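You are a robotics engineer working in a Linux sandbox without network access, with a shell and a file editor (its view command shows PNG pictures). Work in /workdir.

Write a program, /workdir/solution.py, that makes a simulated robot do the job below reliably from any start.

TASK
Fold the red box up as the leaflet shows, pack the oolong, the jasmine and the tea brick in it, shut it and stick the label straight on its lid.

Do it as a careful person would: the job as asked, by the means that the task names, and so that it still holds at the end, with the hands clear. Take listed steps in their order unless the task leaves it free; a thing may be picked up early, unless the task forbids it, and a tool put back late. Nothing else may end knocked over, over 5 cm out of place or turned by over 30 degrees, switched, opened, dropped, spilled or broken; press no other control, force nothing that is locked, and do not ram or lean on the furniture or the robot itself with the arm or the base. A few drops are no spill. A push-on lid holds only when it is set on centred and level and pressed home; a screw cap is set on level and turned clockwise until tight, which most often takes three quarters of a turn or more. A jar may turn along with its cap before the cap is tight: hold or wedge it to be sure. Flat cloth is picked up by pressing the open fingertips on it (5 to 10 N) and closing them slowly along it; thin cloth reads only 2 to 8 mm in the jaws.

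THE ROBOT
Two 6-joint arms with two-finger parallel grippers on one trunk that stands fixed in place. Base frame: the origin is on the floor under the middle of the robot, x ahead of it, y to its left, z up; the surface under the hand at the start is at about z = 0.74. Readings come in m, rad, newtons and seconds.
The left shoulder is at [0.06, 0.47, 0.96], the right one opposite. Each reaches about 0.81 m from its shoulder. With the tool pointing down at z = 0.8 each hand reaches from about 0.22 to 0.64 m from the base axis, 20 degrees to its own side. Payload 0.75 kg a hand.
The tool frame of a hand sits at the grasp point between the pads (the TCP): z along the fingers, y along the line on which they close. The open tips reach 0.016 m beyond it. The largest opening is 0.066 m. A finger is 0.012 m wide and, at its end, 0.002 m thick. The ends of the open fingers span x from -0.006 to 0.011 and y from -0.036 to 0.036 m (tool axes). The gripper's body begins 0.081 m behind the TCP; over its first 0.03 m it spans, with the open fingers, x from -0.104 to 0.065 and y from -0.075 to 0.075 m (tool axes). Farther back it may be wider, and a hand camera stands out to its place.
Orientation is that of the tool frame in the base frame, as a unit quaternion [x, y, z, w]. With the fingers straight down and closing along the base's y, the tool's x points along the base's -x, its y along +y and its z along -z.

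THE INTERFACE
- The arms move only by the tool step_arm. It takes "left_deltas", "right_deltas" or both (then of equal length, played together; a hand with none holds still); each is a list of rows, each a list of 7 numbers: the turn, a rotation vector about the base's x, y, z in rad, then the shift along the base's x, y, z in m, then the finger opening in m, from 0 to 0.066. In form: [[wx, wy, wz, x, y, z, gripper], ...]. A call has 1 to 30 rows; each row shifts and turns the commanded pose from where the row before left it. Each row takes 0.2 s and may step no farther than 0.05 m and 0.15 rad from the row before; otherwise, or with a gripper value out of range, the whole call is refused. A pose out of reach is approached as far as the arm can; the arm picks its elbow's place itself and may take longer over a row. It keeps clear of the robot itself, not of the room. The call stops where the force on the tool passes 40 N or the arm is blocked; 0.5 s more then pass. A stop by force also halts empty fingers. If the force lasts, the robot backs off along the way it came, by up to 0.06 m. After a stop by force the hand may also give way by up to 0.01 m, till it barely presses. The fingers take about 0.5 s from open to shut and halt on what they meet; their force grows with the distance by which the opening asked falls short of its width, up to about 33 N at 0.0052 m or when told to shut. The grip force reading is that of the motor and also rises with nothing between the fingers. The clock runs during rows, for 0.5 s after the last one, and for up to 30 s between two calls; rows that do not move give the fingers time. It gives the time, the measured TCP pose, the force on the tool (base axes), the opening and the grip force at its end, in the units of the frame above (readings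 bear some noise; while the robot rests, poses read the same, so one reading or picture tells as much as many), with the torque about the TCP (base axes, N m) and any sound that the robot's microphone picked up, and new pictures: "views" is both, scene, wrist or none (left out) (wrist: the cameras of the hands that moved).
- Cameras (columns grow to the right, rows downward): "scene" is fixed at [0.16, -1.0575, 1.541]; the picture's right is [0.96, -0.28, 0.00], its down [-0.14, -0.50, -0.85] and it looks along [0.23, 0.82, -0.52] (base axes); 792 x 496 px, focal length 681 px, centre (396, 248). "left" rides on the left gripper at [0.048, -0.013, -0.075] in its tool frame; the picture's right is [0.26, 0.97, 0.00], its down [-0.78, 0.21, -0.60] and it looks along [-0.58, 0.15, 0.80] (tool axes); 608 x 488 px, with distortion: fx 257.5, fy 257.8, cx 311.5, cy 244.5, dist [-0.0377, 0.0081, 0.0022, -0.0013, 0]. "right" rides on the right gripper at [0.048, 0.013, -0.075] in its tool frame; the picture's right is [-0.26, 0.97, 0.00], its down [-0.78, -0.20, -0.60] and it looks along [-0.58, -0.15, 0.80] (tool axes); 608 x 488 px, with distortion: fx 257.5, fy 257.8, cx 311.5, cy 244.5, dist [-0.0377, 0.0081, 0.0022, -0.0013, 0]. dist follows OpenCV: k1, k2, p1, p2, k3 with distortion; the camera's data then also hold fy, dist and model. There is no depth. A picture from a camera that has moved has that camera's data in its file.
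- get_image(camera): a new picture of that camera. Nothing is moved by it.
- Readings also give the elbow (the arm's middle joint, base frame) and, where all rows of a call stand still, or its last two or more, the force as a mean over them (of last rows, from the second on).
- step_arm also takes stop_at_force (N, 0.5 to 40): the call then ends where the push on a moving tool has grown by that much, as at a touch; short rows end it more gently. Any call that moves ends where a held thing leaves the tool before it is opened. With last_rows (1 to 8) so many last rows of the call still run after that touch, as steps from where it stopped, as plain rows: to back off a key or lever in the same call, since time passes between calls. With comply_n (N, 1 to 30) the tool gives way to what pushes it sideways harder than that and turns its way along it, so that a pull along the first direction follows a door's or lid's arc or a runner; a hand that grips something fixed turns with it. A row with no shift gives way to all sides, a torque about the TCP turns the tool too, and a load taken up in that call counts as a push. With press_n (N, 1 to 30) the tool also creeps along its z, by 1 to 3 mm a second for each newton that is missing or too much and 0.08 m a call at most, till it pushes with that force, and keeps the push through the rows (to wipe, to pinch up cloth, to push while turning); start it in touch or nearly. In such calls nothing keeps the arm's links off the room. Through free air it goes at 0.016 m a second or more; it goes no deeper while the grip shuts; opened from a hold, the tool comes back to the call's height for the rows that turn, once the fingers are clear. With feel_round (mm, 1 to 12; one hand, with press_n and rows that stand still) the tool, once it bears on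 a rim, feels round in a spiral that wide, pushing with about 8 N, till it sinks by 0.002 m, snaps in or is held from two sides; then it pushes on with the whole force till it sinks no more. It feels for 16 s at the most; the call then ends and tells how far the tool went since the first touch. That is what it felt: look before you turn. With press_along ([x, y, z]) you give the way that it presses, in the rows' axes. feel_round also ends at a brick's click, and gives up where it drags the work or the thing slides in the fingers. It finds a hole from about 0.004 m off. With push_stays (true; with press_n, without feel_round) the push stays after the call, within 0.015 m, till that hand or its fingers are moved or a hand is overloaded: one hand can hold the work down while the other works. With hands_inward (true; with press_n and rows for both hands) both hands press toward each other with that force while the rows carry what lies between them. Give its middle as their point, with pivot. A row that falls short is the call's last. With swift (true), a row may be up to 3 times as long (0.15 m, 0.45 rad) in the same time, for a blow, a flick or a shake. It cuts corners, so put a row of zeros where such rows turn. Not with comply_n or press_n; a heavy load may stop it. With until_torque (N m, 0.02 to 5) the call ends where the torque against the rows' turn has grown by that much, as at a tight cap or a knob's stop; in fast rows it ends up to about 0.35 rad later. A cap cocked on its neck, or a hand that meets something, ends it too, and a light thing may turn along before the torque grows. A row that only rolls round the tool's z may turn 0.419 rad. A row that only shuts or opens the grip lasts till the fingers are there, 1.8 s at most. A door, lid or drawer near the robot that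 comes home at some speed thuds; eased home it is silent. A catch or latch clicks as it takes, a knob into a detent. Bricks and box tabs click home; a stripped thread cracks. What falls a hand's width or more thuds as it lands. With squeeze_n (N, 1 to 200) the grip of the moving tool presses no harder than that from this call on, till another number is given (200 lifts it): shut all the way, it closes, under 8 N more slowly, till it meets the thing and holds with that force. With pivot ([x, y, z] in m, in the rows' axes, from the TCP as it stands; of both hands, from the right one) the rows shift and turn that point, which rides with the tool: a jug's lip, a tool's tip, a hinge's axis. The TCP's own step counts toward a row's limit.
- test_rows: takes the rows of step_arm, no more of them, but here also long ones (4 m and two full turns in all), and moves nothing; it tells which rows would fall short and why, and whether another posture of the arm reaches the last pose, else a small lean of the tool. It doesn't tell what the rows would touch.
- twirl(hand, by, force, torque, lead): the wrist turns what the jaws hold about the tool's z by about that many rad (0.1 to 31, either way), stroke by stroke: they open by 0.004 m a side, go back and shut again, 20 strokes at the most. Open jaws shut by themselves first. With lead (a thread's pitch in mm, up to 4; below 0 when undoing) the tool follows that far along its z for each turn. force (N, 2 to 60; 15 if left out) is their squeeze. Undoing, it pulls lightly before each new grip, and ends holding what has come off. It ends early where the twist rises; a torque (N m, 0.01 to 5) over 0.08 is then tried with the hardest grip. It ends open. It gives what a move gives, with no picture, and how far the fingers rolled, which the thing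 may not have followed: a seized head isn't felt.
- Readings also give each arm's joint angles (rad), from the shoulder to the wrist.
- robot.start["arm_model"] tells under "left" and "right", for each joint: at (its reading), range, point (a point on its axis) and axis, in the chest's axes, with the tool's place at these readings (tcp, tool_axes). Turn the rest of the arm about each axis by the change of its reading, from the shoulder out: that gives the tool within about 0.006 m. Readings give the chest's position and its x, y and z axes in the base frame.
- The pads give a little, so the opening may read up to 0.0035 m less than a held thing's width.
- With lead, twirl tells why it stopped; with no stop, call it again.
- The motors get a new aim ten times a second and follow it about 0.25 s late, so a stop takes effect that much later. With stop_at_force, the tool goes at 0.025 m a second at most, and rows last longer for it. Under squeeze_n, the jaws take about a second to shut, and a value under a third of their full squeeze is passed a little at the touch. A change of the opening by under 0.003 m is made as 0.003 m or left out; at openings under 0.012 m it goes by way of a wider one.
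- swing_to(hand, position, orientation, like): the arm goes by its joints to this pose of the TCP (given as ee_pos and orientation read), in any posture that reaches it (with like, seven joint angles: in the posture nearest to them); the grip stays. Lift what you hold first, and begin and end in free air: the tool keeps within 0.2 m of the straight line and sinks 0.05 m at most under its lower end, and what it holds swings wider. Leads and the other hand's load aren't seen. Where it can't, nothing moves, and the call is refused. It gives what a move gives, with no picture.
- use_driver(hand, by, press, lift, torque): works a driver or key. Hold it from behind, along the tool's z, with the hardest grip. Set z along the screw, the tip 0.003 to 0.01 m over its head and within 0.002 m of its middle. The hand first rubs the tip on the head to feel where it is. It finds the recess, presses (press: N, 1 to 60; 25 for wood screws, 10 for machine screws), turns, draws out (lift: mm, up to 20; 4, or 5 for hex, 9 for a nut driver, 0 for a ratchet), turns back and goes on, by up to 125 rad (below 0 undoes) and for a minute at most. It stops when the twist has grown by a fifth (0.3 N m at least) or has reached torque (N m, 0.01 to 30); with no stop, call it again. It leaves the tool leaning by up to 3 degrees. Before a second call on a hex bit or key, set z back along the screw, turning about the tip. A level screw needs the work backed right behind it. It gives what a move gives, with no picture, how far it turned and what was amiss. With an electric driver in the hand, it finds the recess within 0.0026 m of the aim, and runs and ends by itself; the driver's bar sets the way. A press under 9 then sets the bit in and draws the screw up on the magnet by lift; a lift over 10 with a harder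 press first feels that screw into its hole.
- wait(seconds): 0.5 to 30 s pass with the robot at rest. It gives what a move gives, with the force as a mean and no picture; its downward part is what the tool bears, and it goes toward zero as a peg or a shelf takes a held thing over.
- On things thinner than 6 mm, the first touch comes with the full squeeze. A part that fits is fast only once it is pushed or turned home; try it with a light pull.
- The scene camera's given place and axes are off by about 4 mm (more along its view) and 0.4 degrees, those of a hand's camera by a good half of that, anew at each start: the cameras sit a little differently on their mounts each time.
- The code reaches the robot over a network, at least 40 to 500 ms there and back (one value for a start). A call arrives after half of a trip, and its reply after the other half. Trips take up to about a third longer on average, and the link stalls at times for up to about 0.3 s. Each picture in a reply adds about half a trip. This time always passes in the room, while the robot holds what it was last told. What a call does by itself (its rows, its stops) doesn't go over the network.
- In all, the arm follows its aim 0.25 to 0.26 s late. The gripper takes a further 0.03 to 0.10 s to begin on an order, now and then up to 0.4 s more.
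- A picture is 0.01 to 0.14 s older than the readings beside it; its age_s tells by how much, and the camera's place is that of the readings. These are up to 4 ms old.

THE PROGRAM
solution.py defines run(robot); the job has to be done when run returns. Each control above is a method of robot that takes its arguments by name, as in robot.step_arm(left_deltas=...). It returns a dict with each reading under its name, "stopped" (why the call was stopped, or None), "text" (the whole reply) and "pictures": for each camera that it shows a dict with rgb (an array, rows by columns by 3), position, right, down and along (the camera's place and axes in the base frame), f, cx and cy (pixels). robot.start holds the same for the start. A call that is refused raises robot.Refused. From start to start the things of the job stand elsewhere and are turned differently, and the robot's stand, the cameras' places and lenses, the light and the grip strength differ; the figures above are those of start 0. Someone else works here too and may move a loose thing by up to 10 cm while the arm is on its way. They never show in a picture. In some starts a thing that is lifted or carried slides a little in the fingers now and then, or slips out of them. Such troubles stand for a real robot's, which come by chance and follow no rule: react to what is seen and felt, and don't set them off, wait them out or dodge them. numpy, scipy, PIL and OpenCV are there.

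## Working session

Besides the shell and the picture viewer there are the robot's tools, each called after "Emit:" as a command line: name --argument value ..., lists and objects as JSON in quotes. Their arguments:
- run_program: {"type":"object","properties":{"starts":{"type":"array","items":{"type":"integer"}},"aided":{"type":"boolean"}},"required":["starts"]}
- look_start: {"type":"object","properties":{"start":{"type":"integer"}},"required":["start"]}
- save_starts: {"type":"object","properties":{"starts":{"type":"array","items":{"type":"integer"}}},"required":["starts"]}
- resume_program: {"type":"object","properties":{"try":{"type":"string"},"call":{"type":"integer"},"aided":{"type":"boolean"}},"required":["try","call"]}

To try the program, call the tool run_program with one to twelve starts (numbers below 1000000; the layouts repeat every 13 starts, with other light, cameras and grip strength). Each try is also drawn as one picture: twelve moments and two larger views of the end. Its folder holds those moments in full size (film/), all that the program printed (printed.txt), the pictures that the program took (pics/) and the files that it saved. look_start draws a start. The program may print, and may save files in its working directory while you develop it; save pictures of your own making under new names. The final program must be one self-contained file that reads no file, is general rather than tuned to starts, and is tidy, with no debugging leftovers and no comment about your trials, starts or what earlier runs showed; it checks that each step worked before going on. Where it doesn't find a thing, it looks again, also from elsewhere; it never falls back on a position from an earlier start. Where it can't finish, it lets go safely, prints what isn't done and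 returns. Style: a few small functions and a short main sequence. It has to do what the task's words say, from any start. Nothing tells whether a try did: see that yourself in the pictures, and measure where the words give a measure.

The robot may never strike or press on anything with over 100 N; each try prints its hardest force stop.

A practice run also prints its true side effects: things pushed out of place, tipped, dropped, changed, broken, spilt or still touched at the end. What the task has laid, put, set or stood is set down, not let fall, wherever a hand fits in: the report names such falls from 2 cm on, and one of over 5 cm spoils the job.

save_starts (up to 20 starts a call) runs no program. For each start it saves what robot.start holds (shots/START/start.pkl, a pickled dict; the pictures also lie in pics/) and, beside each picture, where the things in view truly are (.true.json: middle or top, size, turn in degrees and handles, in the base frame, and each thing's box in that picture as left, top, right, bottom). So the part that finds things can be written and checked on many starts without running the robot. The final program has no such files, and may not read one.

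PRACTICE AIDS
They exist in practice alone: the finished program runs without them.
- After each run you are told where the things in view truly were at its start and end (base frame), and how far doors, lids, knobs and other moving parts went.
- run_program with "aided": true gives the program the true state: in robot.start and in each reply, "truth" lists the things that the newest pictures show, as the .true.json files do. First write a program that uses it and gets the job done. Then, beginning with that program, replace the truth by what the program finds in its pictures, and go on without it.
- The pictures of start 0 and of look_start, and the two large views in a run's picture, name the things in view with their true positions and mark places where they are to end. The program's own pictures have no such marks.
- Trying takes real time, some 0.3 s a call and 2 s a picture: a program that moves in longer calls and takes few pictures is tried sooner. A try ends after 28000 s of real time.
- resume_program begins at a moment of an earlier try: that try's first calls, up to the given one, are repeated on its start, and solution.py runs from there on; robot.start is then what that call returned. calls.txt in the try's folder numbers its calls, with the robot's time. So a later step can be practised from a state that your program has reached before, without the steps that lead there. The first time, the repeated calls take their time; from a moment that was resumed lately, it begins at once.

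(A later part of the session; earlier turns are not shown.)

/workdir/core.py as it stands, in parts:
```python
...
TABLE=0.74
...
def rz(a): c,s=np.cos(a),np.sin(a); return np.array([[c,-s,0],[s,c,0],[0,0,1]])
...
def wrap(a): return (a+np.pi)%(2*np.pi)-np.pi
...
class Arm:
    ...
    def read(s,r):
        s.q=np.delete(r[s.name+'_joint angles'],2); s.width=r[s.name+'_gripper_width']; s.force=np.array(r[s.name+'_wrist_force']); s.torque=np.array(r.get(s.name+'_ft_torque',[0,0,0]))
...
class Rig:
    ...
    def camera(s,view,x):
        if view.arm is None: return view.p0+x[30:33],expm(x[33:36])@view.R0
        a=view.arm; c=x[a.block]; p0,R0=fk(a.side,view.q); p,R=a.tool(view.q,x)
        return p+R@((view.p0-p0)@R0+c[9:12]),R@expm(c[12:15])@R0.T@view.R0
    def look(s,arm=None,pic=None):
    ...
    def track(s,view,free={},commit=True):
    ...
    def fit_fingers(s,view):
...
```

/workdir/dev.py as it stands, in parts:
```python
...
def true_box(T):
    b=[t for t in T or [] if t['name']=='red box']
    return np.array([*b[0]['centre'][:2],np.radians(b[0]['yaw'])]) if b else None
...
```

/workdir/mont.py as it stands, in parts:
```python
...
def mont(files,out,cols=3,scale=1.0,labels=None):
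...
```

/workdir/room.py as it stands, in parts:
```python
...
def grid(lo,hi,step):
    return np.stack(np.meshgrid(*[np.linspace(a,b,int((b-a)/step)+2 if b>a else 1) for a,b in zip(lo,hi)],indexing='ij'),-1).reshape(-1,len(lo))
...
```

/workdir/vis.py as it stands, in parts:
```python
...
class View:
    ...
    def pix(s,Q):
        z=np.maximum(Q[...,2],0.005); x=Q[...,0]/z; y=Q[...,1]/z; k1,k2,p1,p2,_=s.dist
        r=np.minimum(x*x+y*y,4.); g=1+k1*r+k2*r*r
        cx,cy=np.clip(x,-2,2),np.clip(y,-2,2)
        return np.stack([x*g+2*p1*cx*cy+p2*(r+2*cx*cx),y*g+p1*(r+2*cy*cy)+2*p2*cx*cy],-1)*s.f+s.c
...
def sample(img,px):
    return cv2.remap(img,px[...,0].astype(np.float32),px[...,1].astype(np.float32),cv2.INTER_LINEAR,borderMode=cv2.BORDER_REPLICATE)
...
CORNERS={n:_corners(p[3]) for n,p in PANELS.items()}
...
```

```bash
cd /workdir; for r in 033 035 036; do echo "== $r"; sed -n '/^RESUME=/,$p' runs/${r}_*/solution.py | tail -n +2 | cut -c1-260; done; cat mont.py; nproc; free -g
```

```text
== 033
def run(robot):
    g=begin(robot); L,R=g.arms
    park(g,L,'oolong',(.40,.42))
    drag(g,{L:(-120,0),R:(120,0)},(.38,.045,-np.pi/2)); ckpt(g,'placed')
    lever_up(g,[L,R],'inner',(201,-25),56,(1,0,0),(0,-1,0),14,42); rest(g,R); ckpt(g,'inner')
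    for v in (-1,1):
        crease_ear(g,L,v); rest(g,L)
    ckpt(g,'ears')
    for v in (-1,1):
        hold(g,R,-5,10*v,(-25,20,0)); lift_wall(g,L,v); ckpt(g,f'low{v}')
        if v<0: let_go(g,R)
    turn_wall(g,L,1); ckpt(g,'back')
    hold(g,R,0,-5,(-40,19,128)); turn_wall(g,L,-1); ckpt(g,'walls')
== 035
def run(robot):
    g=begin(robot); L,R=g.arms
    turn_wall(g,L,1)
    hold(g,R,0,-5,(-40,19,128)); turn_wall(g,L,-1); ckpt(g,'walls')
    hold(g,R,58,-5,(-7,24,145))
    for v in (1,-1): fold_ear(g,L,v)
    ckpt(g,'earsL')
    stroke_ears(g,L); ckpt(g,'stroked')
== 036
def run(robot):
    g=begin(robot); L,R=g.arms
    let_go(g,R); rest(g,L); locate(g,L,R,back=6,front=6)
    stroke_ears(g,L); ckpt(g,'stroked')
    for v in (1,-1): fold_ear(g,R,v)
    ckpt(g,'earsR')
    raise_side(g,R); ckpt(g,'raisedR')
    roll_side(g,R); ckpt(g,'sideR')
import cv2,sys,numpy as np
def mont(files,out,cols=3,scale=1.0,labels=None):
    ims=[cv2.imread(f) if isinstance(f,str) else f for f in files]
    ims=[cv2.resize(i,None,fx=scale,fy=scale,interpolation=cv2.INTER_AREA if scale<1 else cv2.INTER_CUBIC) for i in ims]
    h=max(i.shape[0] for i in ims); w=max(i.shape[1] for i in ims)
    rows=(len(ims)+cols-1)//cols
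    M=np.zeros((rows*h,cols*w,3),np.uint8)
    for k,i in enumerate(ims):
        M[k//cols*h:k//cols*h+i.shape[0],k%cols*w:k%cols*w+i.shape[1]]=i
        t=labels[k] if labels else (files[k][-22:] if isinstance(files[k],str) else str(k))
        cv2.putText(M,t,(k%cols*w+4,k//cols*h+14),0,0.45,(0,255,255),1)
    cv2.imwrite(out,M)
if __name__=='__main__':
    mont(sys.argv[4:],sys.argv[1],int(sys.argv[2]),float(sys.argv[3]))
2
               total        used        free      shared  buff/cache   available
Mem:               3           0           3           0           0           3
Swap:              0           0           0
```

Emit:
run_program --starts '[20,21,22,23,24,25]' --aided true

```text
start 20: the program ran to its end; ended at 32 s after 25 calls; force stops 0; side effects: none; picture: runs/061_start20/film.png
truly, at the start (base frame, m): red box middle [0.358, -0.025, 0.741], turned -88.0 degrees; oolong middle [0.382, 0.275, 0.758], turned -54.0 degrees; red box inside top [0.362, -0.025, 0.743], turned -88.0 degrees; jasmine middle [0.301, 0.354, 0.758], turned 36.0 degrees; tea brick middle [0.54, 0.345, 0.751], turned 130.0 degrees; label middle [0.579, -0.317, 0.815], turned -82.0 degrees; red box right outer wall middle [0.363, -0.144, 0.741], turned to -0.0 degrees (shut 90.0, open 0.0); red box front wall middle [0.281, -0.029, 0.741], turned to 0.0 degrees (shut 90.0, open 0.0); red box right front ear middle [0.287, -0.141, 0.741], turned to -0.0 degrees (shut 90.0, open 0.0); red box right wall top middle [0.364, -0.173, 0.741], turned to -0.0 degrees (shut 90.0, open 0.0); red box back wall middle [0.435, -0.022, 0.741], turned to -0.0 degrees (shut 90.0, open 0.0); red box right back ear middle [0.438, -0.134, 0.741],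 turned to 0.0 degrees (shut 90.0, open 0.0); red box right inner wall middle [0.365, -0.201, 0.741], turned to 0.0 degrees (shut 90.0, open 0.0); red box left outer wall middle [0.353, 0.094, 0.741], turned to -0.0 degrees (shut 90.0, open 0.0); red box left front ear middle [0.278, 0.084, 0.741], turned to -0.0 degrees (shut 90.0, open 0.0); red box lid middle [0.51, -0.019, 0.741], turned to -0.0 degrees (shut 90.0, open 0.0)
truly, at the end (base frame, m): red box middle [0.358, -0.025, 0.741], turned -88.0 degrees; oolong middle [0.382, 0.275, 0.758], turned -54.0 degrees; red box inside top [0.362, -0.025, 0.743], turned -88.0 degrees; jasmine middle [0.301, 0.354, 0.758], turned 36.0 degrees; tea brick middle [0.54, 0.345, 0.751], turned 130.0 degrees; label middle [0.579, -0.317, 0.815], turned -82.0 degrees; red box left inner wall middle [0.35, 0.15, 0.741], turned to 0.0 degrees (shut 90.0, open 0.0); red box right inner wall middle [0.365, -0.201, 0.741], turned to 0.0 degrees (shut 90.0, open 0.0); red box left wall top middle [0.352, 0.122, 0.741], turned to -0.0 degrees (shut 90.0, open 0.0); red box right wall top middle [0.364, -0.173, 0.741], turned to -0.0 degrees (shut 90.0, open 0.0); red box left outer wall middle [0.353, 0.094, 0.741], turned to -0.0 degrees (shut 90.0, open 0.0); red box right outer wall middle [0.363, -0.144, 0.741], turned to -0.0 degrees (shut 90.0, open 0.0); red box right front ear middle [0.287, -0.141, 0.741], turned to -0.0 degrees (shut 90.0, open 0.0); red box left front ear middle [0.278, 0.084, 0.741], turned to -0.0 degrees (shut 90.0, open 0.0); red box left back ear middle [0.429, 0.09, 0.741], turned to 0.0 degrees (shut 90.0, open 0.0); red box right back ear middle [0.438, -0.134, 0.741], turned to 0.0 degrees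 (shut 90.0, open 0.0)
truly, parts that move: red box right outer wall turns from 90 (shut) to 0 (open) degrees: -0 at the start, -0 to -0 on the way, -0 at the end; red box front wall turns from 90 (shut) to 0 (open) degrees: 0 at the start, 0 to 0 on the way, 0 at the end; red box right front ear turns from 90 (shut) to 0 (open) degrees: -0 at the start, -0 to -0 on the way, -0 at the end; red box right wall top turns from 90 (shut) to 0 (open) degrees: -0 at the start, -0 to -0 on the way, -0 at the end; red box back wall turns from 90 (shut) to 0 (open) degrees: -0 at the start, -0 to -0 on the way, -0 at the end; red box right back ear turns from 90 (shut) to 0 (open) degrees: 0 at the start, 0 to 0 on the way, 0 at the end; red box right inner wall turns from 90 (shut) to 0 (open) degrees: 0 at the start, 0 to 0 on the way, 0 at the end; red box left outer wall turns from 90 (shut) to 0 (open) degrees: -0 at the start, -0 to -0 on the way, -0 at the end

start 21: the program ran to its end; ended at 31 s after 25 calls; force stops 0; side effects: none; picture: runs/061_start21/film.png
truly, at the start (base frame, m): red box middle [0.363, -0.003, 0.741], turned -110.0 degrees; oolong middle [0.508, 0.218, 0.758], turned 58.0 degrees; red box inside top [0.366, -0.004, 0.743], turned -110.0 degrees; jasmine middle [0.321, 0.251, 0.758], turned -99.0 degrees; tea brick middle [0.6, 0.332, 0.751], turned -95.0 degrees; label middle [0.375, -0.329, 0.815], turned -101.0 degrees; red box left inner wall middle [0.424, 0.162, 0.741], turned to 0.0 degrees (shut 90.0, open 0.0); red box left wall top middle [0.414, 0.136, 0.741], turned to -0.0 degrees (shut 90.0, open 0.0); red box left front ear middle [0.331, 0.129, 0.741], turned to -0.0 degrees (shut 90.0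, open 0.0); red box left outer wall middle [0.404, 0.109, 0.741], turned to -0.0 degrees (shut 90.0, open 0.0); red box left back ear middle [0.473, 0.076, 0.741], turned to 0.0 degrees (shut 90.0, open 0.0); red box front wall middle [0.291, 0.024, 0.741], turned to 0.0 degrees (shut 90.0, open 0.0); red box right front ear middle [0.253, -0.081, 0.741], turned to -0.0 degrees (shut 90.0, open 0.0); red box left lid wing middle [0.541, 0.038, 0.741], turned to 0.0 degrees (shut 90.0, open 0.0); red box right outer wall middle [0.321, -0.114, 0.741], turned to -0.0 degrees (shut 90.0, open 0.0); red box back wall middle [0.435, -0.03, 0.741], turned to -0.0 degrees (shut 90.0, open 0.0)
truly, at the end (base frame, m): red box middle [0.363, -0.003, 0.741], turned -110.0 degrees; oolong middle [0.508, 0.218, 0.758], turned 58.0 degrees; red box inside top [0.366, -0.004, 0.743], turned -110.0 degrees; jasmine middle [0.321, 0.251, 0.758], turned -99.0 degrees; tea brick middle [0.6, 0.332, 0.751], turned -95.0 degrees; label middle [0.375, -0.329, 0.815], turned -101.0 degrees; red box right inner wall middle [0.301, -0.167, 0.741], turned to 0.0 degrees (shut 90.0, open 0.0); red box left front ear middle [0.331, 0.129, 0.741], turned to -0.0 degrees (shut 90.0, open 0.0); red box right wall top middle [0.311, -0.141, 0.741], turned to -0.0 degrees (shut 90.0, open 0.0); red box left inner wall middle [0.424, 0.162, 0.741], turned to 0.0 degrees (shut 90.0, open 0.0); red box left wall top middle [0.414, 0.136, 0.741], turned to -0.0 degrees (shut 90.0, open 0.0); red box right back ear middle [0.394, -0.134, 0.741], turned to 0.0 degrees (shut 90.0, open 0.0); red box right outer wall middle [0.321, -0.114, 0.741], turned to -0.0 degrees (shut 90.0, open 0.0); red box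 left outer wall middle [0.404, 0.109, 0.741], turned to -0.0 degrees (shut 90.0, open 0.0); label feeder middle [0.434, -0.341, 0.777], turned -101.0 degrees; red box right lid wing middle [0.471, -0.15, 0.741], turned to 0.0 degrees (shut 90.0, open 0.0)
truly, parts that move: red box left inner wall turns from 90 (shut) to 0 (open) degrees: 0 at the start, 0 to 0 on the way, 0 at the end; red box left wall top turns from 90 (shut) to 0 (open) degrees: -0 at the start, -0 to -0 on the way, -0 at the end; red box left front ear turns from 90 (shut) to 0 (open) degrees: -0 at the start, -0 to -0 on the way, -0 at the end; red box left outer wall turns from 90 (shut) to 0 (open) degrees: -0 at the start, -0 to -0 on the way, -0 at the end; red box left back ear turns from 90 (shut) to 0 (open) degrees: 0 at the start, 0 to 0 on the way, 0 at the end; red box front wall turns from 90 (shut) to 0 (open) degrees: 0 at the start, 0 to 0 on the way, 0 at the end; red box right front ear turns from 90 (shut) to 0 (open) degrees: -0 at the start, -0 to -0 on the way, -0 at the end; red box left lid wing turns from 90 (shut) to 0 (open) degrees: 0 at the start, 0 to 0 on the way, 0 at the end

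start 22: the program ran to its end; ended at 42 s after 25 calls; force stops 0; side effects: none; picture: runs/061_start22/film.png
truly, at the start (base frame, m): red box middle [0.361, 0.004, 0.741], turned -82.0 degrees; oolong middle [0.596, 0.235, 0.758], turned 51.0 degrees; red box inside top [0.365, 0.005, 0.743], turned -82.0 degrees; jasmine middle [0.428, 0.216, 0.758], turned -179.0 degrees; tea brick middle [0.387, 0.296, 0.751], turned -46.0 degrees; label middle [0.458, -0.344, 0.815], turned -102.0 degrees; red box left inner wall middle [0.337, 0.179, 0.741], turned to 0.0 degrees (shut 90.0, open 0.0); red box right outer wall middle [0.376, -0.114, 0.741], turned to -0.0 degrees (shut 90.0, open 0.0); red box left wall top middle [0.341, 0.151, 0.741], turned to 0.0 degrees (shut 90.0, open 0.0); red box right front ear middle [0.3, -0.117, 0.741], turned to -0.0 degrees (shut 90.0, open 0.0); red box right wall top middle [0.38, -0.142, 0.741], turned to -0.0 degrees (shut 90.0, open 0.0); red box left outer wall middle [0.345, 0.122, 0.741], turned to -0.0 degrees (shut 90.0, open 0.0); red box left back ear middle [0.421, 0.126, 0.741], turned to 0.0 degrees (shut 90.0, open 0.0); red box front wall middle [0.285, -0.006, 0.741], turned to 0.0 degrees (shut 90.0, open 0.0); red box right inner wall middle [0.384, -0.17, 0.741], turned to 0.0 degrees (shut 90.0, open 0.0); red box right back ear middle [0.45, -0.097, 0.741], turned to 0.0 degrees (shut 90.0, open 0.0)
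truly, at the end (base frame, m): red box middle [0.361, 0.004, 0.741], turned -82.0 degrees; oolong middle [0.596, 0.235, 0.758], turned 51.0 degrees; red box inside top [0.365, 0.005, 0.743], turned -82.0 degrees; jasmine middle [0.428, 0.216, 0.758], turned -179.0 degrees; tea brick middle [0.387, 0.296, 0.751], turned -46.0 degrees; label middle [0.458, -0.344, 0.815], turned -102.0 degrees; red box right inner wall middle [0.384, -0.17, 0.741], turned to 0.0 degrees (shut 90.0, open 0.0); red box left inner wall middle [0.337, 0.179, 0.741], turned to 0.0 degrees (shut 90.0, open 0.0); red box right wall top middle [0.38, -0.142, 0.741], turned to -0.0 degrees (shut 90.0, open 0.0); red box left wall top middle [0.341, 0.151, 0.741], turned to 0.0 degrees (shut 90.0, open 0.0); red box right front ear middle [0.3, -0.117, 0.741], turned to -0.0 degrees (shut 90.0, open 0.0); red box right outer wall middle [0.376, -0.114, 0.741], turned to -0.0 degrees (shut 90.0, open 0.0); red box left outer wall middle [0.345, 0.122, 0.741], turned to -0.0 degrees (shut 90.0, open 0.0); red box left back ear middle [0.421, 0.126, 0.741], turned to 0.0 degrees (shut 90.0, open 0.0); red box left front ear middle [0.271, 0.106, 0.741], turned to -0.0 degrees (shut 90.0, open 0.0); red box right back ear middle [0.45, -0.097, 0.741], turned to 0.0 degrees (shut 90.0, open 0.0)
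truly, parts that move: red box left inner wall turns from 90 (shut) to 0 (open) degrees: 0 at the start, 0 to 0 on the way, 0 at the end; red box right outer wall turns from 90 (shut) to 0 (open) degrees: -0 at the start, -0 to -0 on the way, -0 at the end; red box left wall top turns from 90 (shut) to 0 (open) degrees: 0 at the start, 0 to 0 on the way, 0 at the end; red box right front ear turns from 90 (shut) to 0 (open) degrees: -0 at the start, -0 to -0 on the way, -0 at the end; red box right wall top turns from 90 (shut) to 0 (open) degrees: -0 at the start, -0 to -0 on the way, -0 at the end; red box left outer wall turns from 90 (shut) to 0 (open) degrees: -0 at the start, -0 to -0 on the way, -0 at the end; red box left back ear turns from 90 (shut) to 0 (open) degrees: 0 at the start, 0 to 0 on the way, 0 at the end; red box front wall turns from 90 (shut) to 0 (open) degrees: 0 at the start, 0 to 0 on the way, 0 at the end

start 23: the program ran to its end; ended at 46 s after 25 calls; force stops 0; side effects: none; picture: runs/061_start23/film.png
truly, at the start (base frame, m): red box middle [0.317, 0.039, 0.741], turned -82.0 degrees; oolong middle [0.376, 0.299, 0.758], turned -39.0 degrees; red box inside top [0.321, 0.039, 0.743], turned -82.0 degrees; jasmine middle [0.383, 0.223, 0.758], turned -168.0 degrees; tea brick middle [0.476, 0.272, 0.751], turned -153.0 degrees; label middle [0.469, -0.386, 0.815], turned -66.0 degrees; red box left lid wing middle [0.455, 0.159, 0.741], turned to 0.0 degrees (shut 90.0, open 0.0); red box left back ear middle [0.377, 0.16, 0.741], turned to 0.0 degrees (shut 90.0, open 0.0); red box right outer wall middle [0.334, -0.079, 0.741], turned to -0.0 degrees (shut 90.0, open 0.0); red box left inner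 wall middle [0.293, 0.213, 0.741], turned to 0.0 degrees (shut 90.0, open 0.0); red box right back ear middle [0.408, -0.062, 0.741], turned to 0.0 degrees (shut 90.0, open 0.0); red box right wall top middle [0.338, -0.108, 0.741], turned to -0.0 degrees (shut 90.0, open 0.0); red box left wall top middle [0.297, 0.185, 0.741], turned to -0.0 degrees (shut 90.0, open 0.0); red box right inner wall middle [0.341, -0.136, 0.741], turned to 0.0 degrees (shut 90.0, open 0.0); red box left outer wall middle [0.301, 0.156, 0.741], turned to -0.0 degrees (shut 90.0, open 0.0); red box right front ear middle [0.258, -0.083, 0.741], turned to -0.0 degrees (shut 90.0, open 0.0)
truly, at the end (base frame, m): red box middle [0.317, 0.039, 0.741], turned -82.0 degrees; oolong middle [0.376, 0.299, 0.758], turned -39.0 degrees; red box inside top [0.321, 0.039, 0.743], turned -82.0 degrees; jasmine middle [0.383, 0.223, 0.758], turned -168.0 degrees; tea brick middle [0.476, 0.272, 0.751], turned -153.0 degrees; label middle [0.469, -0.386, 0.815], turned -66.0 degrees; red box left inner wall middle [0.293, 0.213, 0.741], turned to 0.0 degrees (shut 90.0, open 0.0); red box right inner wall middle [0.341, -0.136, 0.741], turned to 0.0 degrees (shut 90.0, open 0.0); red box right wall top middle [0.338, -0.108, 0.741], turned to -0.0 degrees (shut 90.0, open 0.0); red box left wall top middle [0.297, 0.185, 0.741], turned to -0.0 degrees (shut 90.0, open 0.0); red box right outer wall middle [0.334, -0.079, 0.741], turned to -0.0 degrees (shut 90.0, open 0.0); red box right front ear middle [0.258, -0.083, 0.741], turned to -0.0 degrees (shut 90.0, open 0.0); red box left outer wall middle [0.301, 0.156, 0.741], turned to -0.0 degrees (shut 90.0, open 0.0); red box left back ear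 middle [0.377, 0.16, 0.741], turned to 0.0 degrees (shut 90.0, open 0.0); red box left front ear middle [0.227, 0.139, 0.741], turned to -0.0 degrees (shut 90.0, open 0.0); red box right back ear middle [0.408, -0.062, 0.741], turned to 0.0 degrees (shut 90.0, open 0.0)
truly, parts that move: red box left lid wing turns from 90 (shut) to 0 (open) degrees: 0 at the start, 0 to 0 on the way, 0 at the end; red box left back ear turns from 90 (shut) to 0 (open) degrees: 0 at the start, 0 to 0 on the way, 0 at the end; red box right outer wall turns from 90 (shut) to 0 (open) degrees: -0 at the start, -0 to -0 on the way, -0 at the end; red box left inner wall turns from 90 (shut) to 0 (open) degrees: 0 at the start, 0 to 0 on the way, 0 at the end; red box right back ear turns from 90 (shut) to 0 (open) degrees: 0 at the start, 0 to 0 on the way, 0 at the end; red box right wall top turns from 90 (shut) to 0 (open) degrees: -0 at the start, -0 to -0 on the way, -0 at the end; red box left wall top turns from 90 (shut) to 0 (open) degrees: -0 at the start, -0 to -0 on the way, -0 at the end; red box right inner wall turns from 90 (shut) to 0 (open) degrees: 0 at the start, 0 to 0 on the way, 0 at the end

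start 24: the program ran to its end; ended at 36 s after 25 calls; force stops 0; side effects: none; picture: runs/061_start24/film.png
truly, at the start (base frame, m): red box middle [0.38, -0.067, 0.741], turned 26.0 degrees; oolong middle [0.306, 0.324, 0.758], turned 20.0 degrees; red box inside top [0.379, -0.064, 0.743], turned 26.0 degrees; jasmine middle [0.475, 0.331, 0.758], turned 146.0 degrees; tea brick middle [0.558, 0.226, 0.751], turned -18.0 degrees; label middle [0.585, -0.353, 0.815], turned -51.0 degrees; red box left outer wall middle [0.274, -0.12, 0.741], turned to -0.0 degrees (shut 90.0, open 0.0); red box front wall middle [0.415, -0.136, 0.741], turned to 0.0 degrees (shut 90.0, open 0.0); red box left front ear middle [0.314, -0.185, 0.741], turned to -0.0 degrees (shut 90.0, open 0.0); red box left wall top middle [0.248, -0.133, 0.741], turned to -0.0 degrees (shut 90.0, open 0.0); red box back wall middle [0.346, 0.002, 0.741], turned to -0.0 degrees (shut 90.0, open 0.0); red box left back ear middle [0.246, -0.05, 0.741], turned to 0.0 degrees (shut 90.0, open 0.0); red box left inner wall middle [0.223, -0.146, 0.741], turned to -0.0 degrees (shut 90.0, open 0.0); red box left lid wing middle [0.222, 0.025, 0.741], turned to 0.0 degrees (shut 90.0, open 0.0); red box lid middle [0.312, 0.069, 0.741], turned to -0.0 degrees (shut 90.0, open 0.0); red box right outer wall middle [0.487, -0.014, 0.741], turned to -0.0 degrees (shut 90.0, open 0.0)
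truly, at the end (base frame, m): red box middle [0.38, -0.067, 0.741], turned 26.0 degrees; oolong middle [0.306, 0.324, 0.758], turned 20.0 degrees; red box inside top [0.379, -0.064, 0.743], turned 26.0 degrees; jasmine middle [0.475, 0.331, 0.758], turned 146.0 degrees; tea brick middle [0.558, 0.226, 0.751], turned -18.0 degrees; label middle [0.585, -0.353, 0.815], turned -51.0 degrees; red box tuck flap middle [0.281, 0.133, 0.741], turned to -0.0 degrees (shut 90.0, open 0.0); red box left front ear middle [0.314, -0.185, 0.741], turned to -0.0 degrees (shut 90.0, open 0.0); red box lid middle [0.312, 0.069, 0.741], turned to -0.0 degrees (shut 90.0, open 0.0); red box right lid wing middle [0.402, 0.115, 0.741], turned to 0.0 degrees (shut 90.0, open 0.0); red box left wall top middle [0.248, -0.133, 0.741], turned to -0.0 degrees (shut 90.0, open 0.0); red box left outer wall middle [0.274, -0.12, 0.741], turned to -0.0 degrees (shut 90.0, open 0.0); red box left inner wall middle [0.223, -0.146, 0.741], turned to -0.0 degrees (shut 90.0, open 0.0); red box front wall middle [0.415, -0.136, 0.741], turned to 0.0 degrees (shut 90.0, open 0.0); red box left lid wing middle [0.222, 0.025, 0.741], turned to 0.0 degrees (shut 90.0, open 0.0); red box back wall middle [0.346, 0.002, 0.741], turned to -0.0 degrees (shut 90.0, open 0.0)
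truly, parts that move: red box left outer wall turns from 90 (shut) to 0 (open) degrees: -0 at the start, -0 to -0 on the way, -0 at the end; red box front wall turns from 90 (shut) to 0 (open) degrees: 0 at the start, 0 to 0 on the way, 0 at the end; red box left front ear turns from 90 (shut) to 0 (open) degrees: -0 at the start, -0 to -0 on the way, -0 at the end; red box left wall top turns from 90 (shut) to 0 (open) degrees: -0 at the start, -0 to -0 on the way, -0 at the end; red box back wall turns from 90 (shut) to 0 (open) degrees: -0 at the start, -0 to -0 on the way, -0 at the end; red box left back ear turns from 90 (shut) to 0 (open) degrees: 0 at the start, 0 to 0 on the way, 0 at the end; red box left inner wall turns from 90 (shut) to 0 (open) degrees: -0 at the start, -0 to -0 on the way, -0 at the end; red box left lid wing turns from 90 (shut) to 0 (open) degrees: 0 at the start, 0 to 0 on the way, 0 at the end

start 25: the program ran to its end; ended at 34 s after 25 calls; force stops 0; side effects: none; picture: runs/061_start25/film.png
truly, at the start (base frame, m): red box middle [0.42, -0.083, 0.741], turned -19.0 degrees; oolong middle [0.26, 0.246, 0.758], turned -57.0 degrees; red box inside top [0.421, -0.079, 0.743], turned -19.0 degrees; jasmine middle [0.515, 0.357, 0.758], turned -169.0 degrees; tea brick middle [0.478, 0.233, 0.751], turned 32.0 degrees; label middle [0.432, -0.377, 0.815], turned -62.0 degrees; red box left lid wing middle [0.376, 0.095, 0.741], turned to 0.0 degrees (shut 90.0, open 0.0); red box left front ear middle [0.289, -0.117, 0.741], turned to -0.0 degrees (shut 90.0, open 0.0); red box tuck flap middle [0.494, 0.129, 0.741], turned to -0.0 degrees (shut 90.0, open 0.0); red box front wall middle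 [0.395, -0.155, 0.741], turned to 0.0 degrees (shut 90.0, open 0.0); red box left outer wall middle [0.308, -0.044, 0.741], turned to -0.0 degrees (shut 90.0, open 0.0); red box lid middle [0.47, 0.062, 0.741], turned to -0.0 degrees (shut 90.0, open 0.0); red box left back ear middle [0.339, 0.026, 0.741], turned to 0.0 degrees (shut 90.0, open 0.0); red box left wall top middle [0.28, -0.034, 0.741], turned to -0.0 degrees (shut 90.0, open 0.0); red box left inner wall middle [0.254, -0.025, 0.741], turned to 0.0 degrees (shut 90.0, open 0.0); red box back wall middle [0.445, -0.01, 0.741], turned to -0.0 degrees (shut 90.0, open 0.0)
truly, at the end (base frame, m): red box middle [0.42, -0.083, 0.741], turned -19.0 degrees; oolong middle [0.26, 0.246, 0.758], turned -57.0 degrees; red box inside top [0.421, -0.079, 0.743], turned -19.0 degrees; jasmine middle [0.515, 0.357, 0.758], turned -169.0 degrees; tea brick middle [0.478, 0.233, 0.751], turned 32.0 degrees; label middle [0.432, -0.377, 0.815], turned -62.0 degrees; red box left lid wing middle [0.376, 0.095, 0.741], turned to 0.0 degrees (shut 90.0, open 0.0); red box front wall middle [0.395, -0.155, 0.741], turned to 0.0 degrees (shut 90.0, open 0.0); label feeder middle [0.485, -0.349, 0.777], turned -62.0 degrees; red box tuck flap middle [0.494, 0.129, 0.741], turned to -0.0 degrees (shut 90.0, open 0.0); red box right front ear middle [0.501, -0.191, 0.741], turned to -0.0 degrees (shut 90.0, open 0.0); red box left back ear middle [0.339, 0.026, 0.741], turned to 0.0 degrees (shut 90.0, open 0.0); red box lid middle [0.47, 0.062, 0.741], turned to -0.0 degrees (shut 90.0, open 0.0); red box left front ear middle [0.289, -0.117, 0.741], turned to -0.0 degrees (shut 90.0, open 0.0); red box back wall middle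 [0.445, -0.01, 0.741], turned to -0.0 degrees (shut 90.0, open 0.0); red box right outer wall middle [0.533, -0.121, 0.741], turned to -0.0 degrees (shut 90.0, open 0.0)
truly, parts that move: red box left lid wing turns from 90 (shut) to 0 (open) degrees: 0 at the start, 0 to 0 on the way, 0 at the end; red box left front ear turns from 90 (shut) to 0 (open) degrees: -0 at the start, -0 to -0 on the way, -0 at the end; red box tuck flap turns from 90 (shut) to 0 (open) degrees: -0 at the start, -0 to -0 on the way, -0 at the end; red box front wall turns from 90 (shut) to 0 (open) degrees: 0 at the start, 0 to 0 on the way, 0 at the end; red box left outer wall turns from 90 (shut) to 0 (open) degrees: -0 at the start, -0 to -0 on the way, -0 at the end; red box lid turns from 90 (shut) to 0 (open) degrees: -0 at the start, -0 to -0 on the way, -0 at the end; red box left back ear turns from 90 (shut) to 0 (open) degrees: 0 at the start, 0 to 0 on the way, 0 at the end; red box left wall top turns from 90 (shut) to 0 (open) degrees: -0 at the start, -0 to -0 on the way, -0 at the end
```

```bash
cd /workdir; sed -n '/^def stroke_ears/,/^def /p' runs/036_*/solution.py | cut -c1-260;  sed -n '/^def stroke/,/^def /p' runs/036_*/solution.py | head -30 | cut -c1-260; cat runs/036_*/printed.txt | cut -c1-220 | head -40
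```

```text
def stroke_ears(g,a):
    """Draw the two folded ears down between the pads, which pulls the long walls upright, and hold the box there."""
    travel(g,a,raised(stroke_pose(a,18,.036),.055),[stroke_pose(a,3,0)]); see(g,a,back=4,front=4)
    g.move({a:stroke_pose(a,19,.036)},step=.012); g.settle(a)
    g.move({a:stroke_pose(a,19,.014)},free=False,hold=2); g.move({a:stroke_pose(a,19,0)},free=False,hold=9,squeeze_n=4); print('  width',a.width); truth(g,'pinch',a)
    g.move({a:[stroke_pose(a,8,0,5),stroke_pose(a,6,0,11)]},free=False,step=.004); g.ang.update(back=91,front=91); truth(g,'stroked',a,g.other(a))
RESUME=b'\x80\x04\x95/\x89\x00\x00\x00\x00\x00\x00}\x94(\x8c\x01n\x94K\xd1\x8c\x03rig\x94}\x94(\x8c\x01x\x94\x8c\x16numpy._core.multiarray\x94\x8c\x0c_reconstruct\x94\x93\x94\x8c\x05numpy\x94\x8c\x07ndarray\x94\x93\x94K\x00\x85\x94C\x01b\x94\x87\x94R\x94(K\x01
def run(robot):
def stroke_pose(a,z,grip,push=0.):
    c,s=cs(30)
    return a.pose((90.5,14,z),(.03,-s,c),(0,c,s),grip,(0,0,-push))
def stroke_ears(g,a):
   locate 0.89 [(248, 0.9), (198, 1.2)] back=76/nan front=84/nan [ 0.9 -0.3  9.2]
  width 0.0026
[0] pinch back=76 bearL=90 fearL=88 fearR=-9 front=80 innerL=19 ([0.379, 0.027, 0.742], -94.0, 0) l[-91  14  18]e[-1  0 -1]
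[2] stroked back=91 bearL=88 fearL=88 front=80 innerL=19 ([0.381, 0.027, 0.742], -93.0, 0) l[-92  11   7]e[-1 -3  1]
CKPT stroked call 226
   lag -3.2 f 0.0   lag -2.6 f 0.0   lag -2.8 f 0.0   lag -2.2 f 0.0   lag -1.8 f 0.0   lag 1.0 f 0.7   lag 1.9 f 2.0   lag -1.4 f 1.4   lag -0.7 f 1.1
[3] bearR back=91 bearL=88 bearR=144 fearL=88 fearR=-9 innerL=19 ([0.384, 0.027, 0.742], -92.0, 0) l[-93  11   7]e[-2 -2  1] r[65 31 15]e[-1  0 -5]
[4] bearR bearL=88 bearR=84 fearL=88 innerL=19 innerR=19 ([0.384, 0.027, 0.742], -92.0, 0) l[-92  11   7]e[-2 -2  1] r[156  24  71]e[-1 -1 -4]
   see [(36, 1.2)] fearR=-3/-9 front=89/80 [ -4.    0.8 -24.6]
   lag 0.9 f 0.2   lag 0.0 f 0.2   lag 0.7 f 0.6   lag 0.6 f 0.9   lag -0.7 f 0.7   lag -0.6 f 0.5   lag -1.2 f 0.4   lag -0.6 f 0.3   lag -1.7 f 0.1
[5] fearR bearL=89 bearR=84 fearL=88 fearR=155 front=78 innerL=19 ([0.384, 0.027, 0.742], -92.0, 1) l[-92  12   7]e[-2 -2  1] r[ 64 -32  21]e[-1 -1 -1]
[6] fearR bearL=89 fearL=88 fearR=92 innerL=19 innerR=19 ([0.384, 0.027, 0.742], -92.0, 1) l[-92  12   7]e[-2 -2  1] r[154 -21  78]e[0 2 0]
CKPT earsR call 260
   see [(7, 1.4)] innerR=20/19 [ -4.    0.8 -24.6]
[7] caught bearL=89 bearR=84 fearL=88 fearR=92 innerL=19 innerR=53 outerR=9 topR=13 ([0.385, 0.029, 0.742], -92.0, 0) l[-93  12   7]e[-3 -2  1] r[151 -19  31]e[2 3 1]
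  width 0.0019
[8] raised bearL=89 bearR=89 fearL=88 fearR=92 innerL=19 innerR=16 outerL=3 outerR=88 ([0.385, 0.029, 0.746], -92.0, 3) l[-93  12   7]e[-3 -2  1] r[ 89 -22  86]e[2 0 0]
[9] let back=90 bearL=89 fearL=88 innerL=19 innerR=28 outerL=2 topR=2 ([0.384, 0.029, 0.743], -92.0, 1) l[-93  12   7]e[-2 -1  1]
CKPT raisedR call 277
[10] up bearL=89 fearL=88 fearR=92 innerL=19 innerR=37 outerR=85 topR=6 ([0.384, 0.028, 0.741], -92.0, 0) l[-93  12   7]e[-2 -1  1] r[114 -20  83]e[1 2 2]
[11] down bearL=89 bearR=90 fearL=88 fearR=92 innerL=19 innerR=111 outerR=90 topR=17 ([0.384, 0.028, 0.741], -92.0, 0) l[-93  12   7]e[-2 -1  1] r[ 86 -20  34]e[-1  2  2]
[12] near bearL=89 bearR=90 fearL=88 fearR=90 innerL=19 innerR=128 outerR=90 topR=26 ([0.384, 0.028, 0.741], -92.0, 0) l[-93  12   7]e[-2 -1  1] r[ 83 -20  28]e[-3  2  4]
  width 0.01
[13] pinched bearL=89 bearR=90 fearL=88 fearR=90 innerL=19 innerR=124 outerR=91 topR=52 ([0.384, 0.028, 0.741], -92.0, 0) l[-93  12   7]e[-2 -1  1] r[ 88 -20  28]e[-2  2  4]
CKPT sideR call 287
```

```bash
cd /workdir; mkdir -p sv; for k in 13 14 15 16 17 18 19; do cp runs/060_start$k/survey.pkl sv/$((k-13)).pkl; done; for k in 20 21 22 23 24 25; do cp runs/061_start$k/survey.pkl sv/$((k-13)).pkl; done; du -sh runs sv; df -h /workdir | tail -1
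python3 - <<'E'
import pickle,cv2,numpy as np
from mont import mont
ims=[]
for k in (6,):
    d=pickle.load(open(f'sv/{k}.pkl','rb'))
    for v in d['views'][:10]: ims.append(np.asarray(v['pic']['rgb'])[...,::-1].copy())
    print([v['name'] for v in d['views']], list(d['truth']))
mont(ims,'v/a.png',4,0.5)
E
```

```text
1.3G	runs
229M	sv
/dev/vda        252G  3.0G   79G   4% /
['left', 'right', 'scene', 'left', 'right', 'left', 'right', 'left', 'right', 'scene', 'left', 'right', 'left', 'right', 'left', 'right', 'left', 'right', 'left', 'right'] ['red box', 'oolong', 'red box inside', 'jasmine', 'tea brick', 'label', 'red box right wall top', 'red box right outer wall', 'red box right inner wall', 'red box right back ear', 'red box right front ear', 'red box left lid wing', 'red box right lid wing', 'red box back wall', 'red box left back ear', 'red box front wall', 'red box lid', 'label feeder', 'red box tuck flap', 'red box left wall top', 'red box left inner wall']
```

View /workdir/v/a.png

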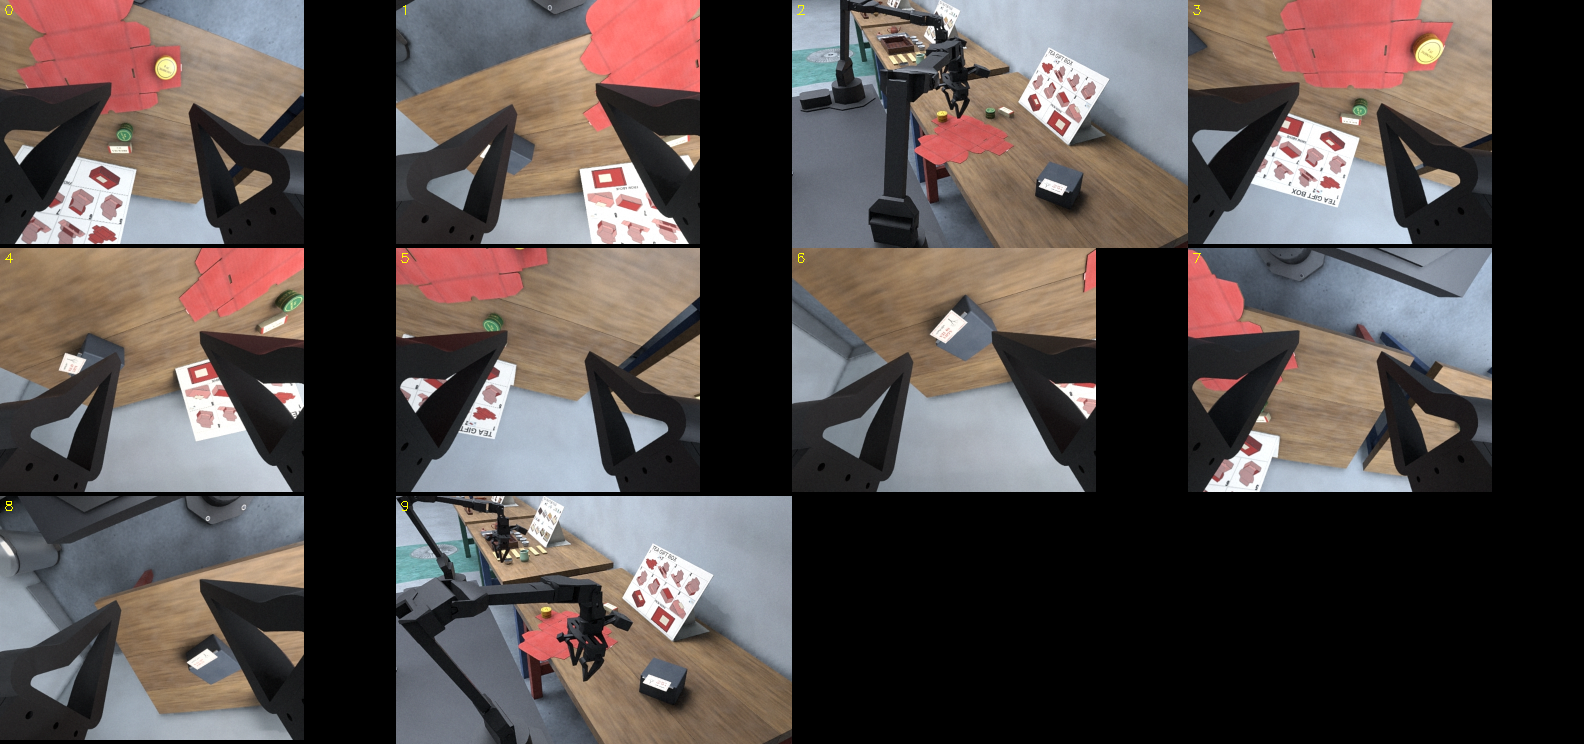

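```bash
cd /workdir; cat > find.py <<'E'
# ---------------------------------------------------------------- finding things
CELL=.005
PLAN=grid((.1,-.6),(.9,.6),CELL*1.001).reshape(161,241,2)
def plan_view(view,image,z=TABLE):
    """The image as it lies on the level z, seen from above; zero where the view does not show that place."""
    Q=(np.dstack([PLAN,np.full(PLAN.shape[:2],z)])-view.p)@view.R; px=view.pix(Q)
    shown=(Q[...,2]>.05)&(px>2).all(2)&(px<[view.w-3,view.h-3]).all(2)&(sample(view.hidden,px)==0)
    return (sample(image,px).T*shown.T).T
def blank_shape(yaw,n=55):
    """The flat blank from above, in cells around the middle of its base."""
    m=np.zeros((2*n+1,2*n+1),np.uint8)
    for C in CORNERS.values(): cv2.fillPoly(m,[((C@rz(yaw)[:2,:2].T/CELL+n)[:,::-1]*8).astype(np.int32)],1,shift=3)
    return m.astype(np.float32)
def spot_blank(views):
    """The place and turn at which the flat blank covers the most red."""
    votes=sum(plan_view(v,cv2.resize(v.kind,(v.w,v.h)))*(1 if v.arm else 2) for v in views).astype(np.float32); found=[]
    for yaw in np.radians(range(-180,180,5)):
        score=cv2.filter2D(np.clip(votes,-3,3),-1,blank_shape(yaw),borderType=cv2.BORDER_CONSTANT)
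        found.append((score.max()/blank_shape(yaw).sum(),*PLAN.reshape(-1,2)[score.argmax()],yaw))
    best=max(found)
    return best[0],np.array(best[1:])
E
cat > off.py <<'E'
for _f in ('core','vis','room','find','dev','geo'): exec(open(f'/workdir/{_f}.py').read())
class Fake:
    start={s+k:v for s in('left','right') for k,v in(('_joint angles',[.9,.2,0,1.3,0,1.6,.9]),('_gripper_width',.066),('_wrist_force',[0,0,0]))}
def load(k):
    d=pickle.load(open(f'/workdir/sv/{k}.pkl','rb')); g=Rig(Fake); V=[]
    for v in d['views']:
        a={'left':g.left,'right':g.right}.get(v['name'])
        if a: a.q,a.width=v['q'],v['width']
        V.append(g.look(a,v['pic']))
    return g,V,d['truth']
def refresh(g,V):
    for v in V: v.p,v.R=g.camera(v,g.x)
def calib(k,show=False):
    g,V,T=load(k); t=true_box(T.values())
    for v in V[:2]: g.fit_fingers(v)
    refresh(g,V); t0=time.time()
    s,b=spot_blank(V[:10]); e0=(b-t); e0[2]=wrap(e0[2]); g.x[36:]=b; g.P[36:,36:]=np.diag([.012,.012,.06])**2; t1=time.time()
    ns=[]
    for v in [V[9],V[2]]+V[:2]+V[3:9]+V[10:]:
        f=g.track(v); ns.append(f['n'] if f else 0)
    refresh(g,V); e=g.x[36:]-t; e[2]=wrap(e[2])
    if show: print(k,round(s,2),e0*1000,e*1000,ns,round(t1-t0,1),round(time.time()-t1,1))
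    return g,V,T
if __name__=='__main__':
    for k in range(13):
        g,V,T=calib(k,True); pickle.dump((g.x,g.P),open(f'sv/c{k}.pkl','wb'))
E
python3 off.py
```

```text
0 2.69 [14.   2.  52.4] [ 1.1 -0.   7.8] [143, 338, 94, 282, 136, 184, 61, 99, 27, 38, 256, 248, 235, 189, 214, 244, 207, 190, 236, 214] 0.3 1.3
1 2.66 [ 2.  -7.  17.5] [ 5.6 -2.8 -5.5] [334, 208, 170, 271, 172, 175, 84, 73, 38, 54, 253, 265, 210, 248, 232, 217, 227, 233, 282, 232] 0.3 1.2
2 2.52 [11. -9.  0.] [6.5 1.2 6.3] [207, 253, 167, 260, 180, 160, 104, 66, 38, 42, 252, 252, 210, 229, 234, 242, 202, 214, 229, 276] 0.3 1.4
3 2.79 [ -4.   -2.  -17.5] [ 1.  -1.3  5.1] [331, 308, 82, 237, 158, 148, 48, 58, 39, 45, 246, 255, 204, 254, 223, 210, 235, 235, 247, 245] 0.3 1.3
4 2.61 [ -5.   -3.  -17.5] [ 1.6  2.7 -7.3] [230, 334, 237, 245, 158, 159, 57, 50, 40, 47, 255, 256, 215, 223, 200, 225, 183, 219, 235, 264] 0.3 1.3
5 2.54 [6. 1. 0.] [ 0.6  2.  -0.8] [235, 338, 237, 252, 193, 194, 95, 104, 13, 11, 238, 242, 230, 242, 228, 211, 247, 242, 226, 247] 0.3 1.4
6 2.63 [ -1.   10.  -52.4] [ -0.8  -0.1 -10.6] [198, 269, 182, 97, 204, 120, 119, 30, 69, 0, 226, 204, 166, 226, 191, 158, 184, 220, 194, 260] 0.3 1.4
7 2.38 [ -3.   10.  -34.9] [ 3.9  3.7 15.3] [336, 254, 93, 229, 126, 157, 40, 50, 32, 52, 252, 261, 230, 208, 236, 241, 188, 192, 263, 251] 0.3 1.4
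8 2.51 [-8.  8.  0.] [-0.2 -5.  -7.6] [225, 312, 105, 275, 157, 142, 64, 61, 39, 47, 244, 262, 212, 240, 222, 225, 222, 232, 237, 267] 0.3 1.3
9 2.67 [-11.    1.   34.9] [-1.7  0.4 -1.6] [242, 336, 158, 222, 158, 152, 61, 42, 53, 34, 251, 256, 221, 216, 220, 230, 198, 196, 226, 261] 0.3 1.5
10 2.44 [-2.   1.  34.9] [4.2 2.5 0.8] [330, 226, 72, 198, 107, 93, 52, 0, 59, 57, 261, 261, 227, 207, 172, 181, 210, 195, 264, 256] 0.3 1.4
11 2.65 [  0.    7.  -17.5] [3.2 1.1 7.9] [137, 329, 140, 187, 114, 116, 20, 40, 43, 50, 276, 245, 191, 200, 182, 166, 149, 192, 228, 276] 0.3 1.2
12 2.47 [ 5.   3.  69.8] [ 3.5  1.  -7. ] [198, 326, 102, 228, 165, 177, 49, 81, 20, 39, 227, 240, 184, 267, 206, 231, 264, 259, 252, 230] 0.3 1.4
```

```bash
cd /workdir; cat >> off.py <<'E'
def ready(k):
    g,V,T=load(k); g.x,g.P=pickle.load(open(f'/workdir/sv/c{k}.pkl','rb')); refresh(g,V); return g,V,T
def topview(im): return np.ascontiguousarray(im[::-1,::-1])
E
python3 - <<'E'
exec(open('off.py').read().replace("__main__","x"))
from mont import mont
ims=[]
for k in range(13):
    g,V,T=ready(k)
    S=np.array([plan_view(v,v.im) for v in V if v.arm]); W=(S.max(3)>25)
    S[~W]=np.nan
    import warnings; warnings.simplefilter('ignore')
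    M=np.nan_to_num(np.nanmedian(S,0))
    im=topview(M[...,::-1].astype(np.uint8)); 
    for x in (.2,.4,.6,.8): cv2.line(im,(0,int(160-(x-.1)/CELL)),(6,int(160-(x-.1)/CELL)),(0,255,255))
    ims.append(im)
mont(ims,'v/a.png',4,1.6)
E
```

```text
(no output)
```

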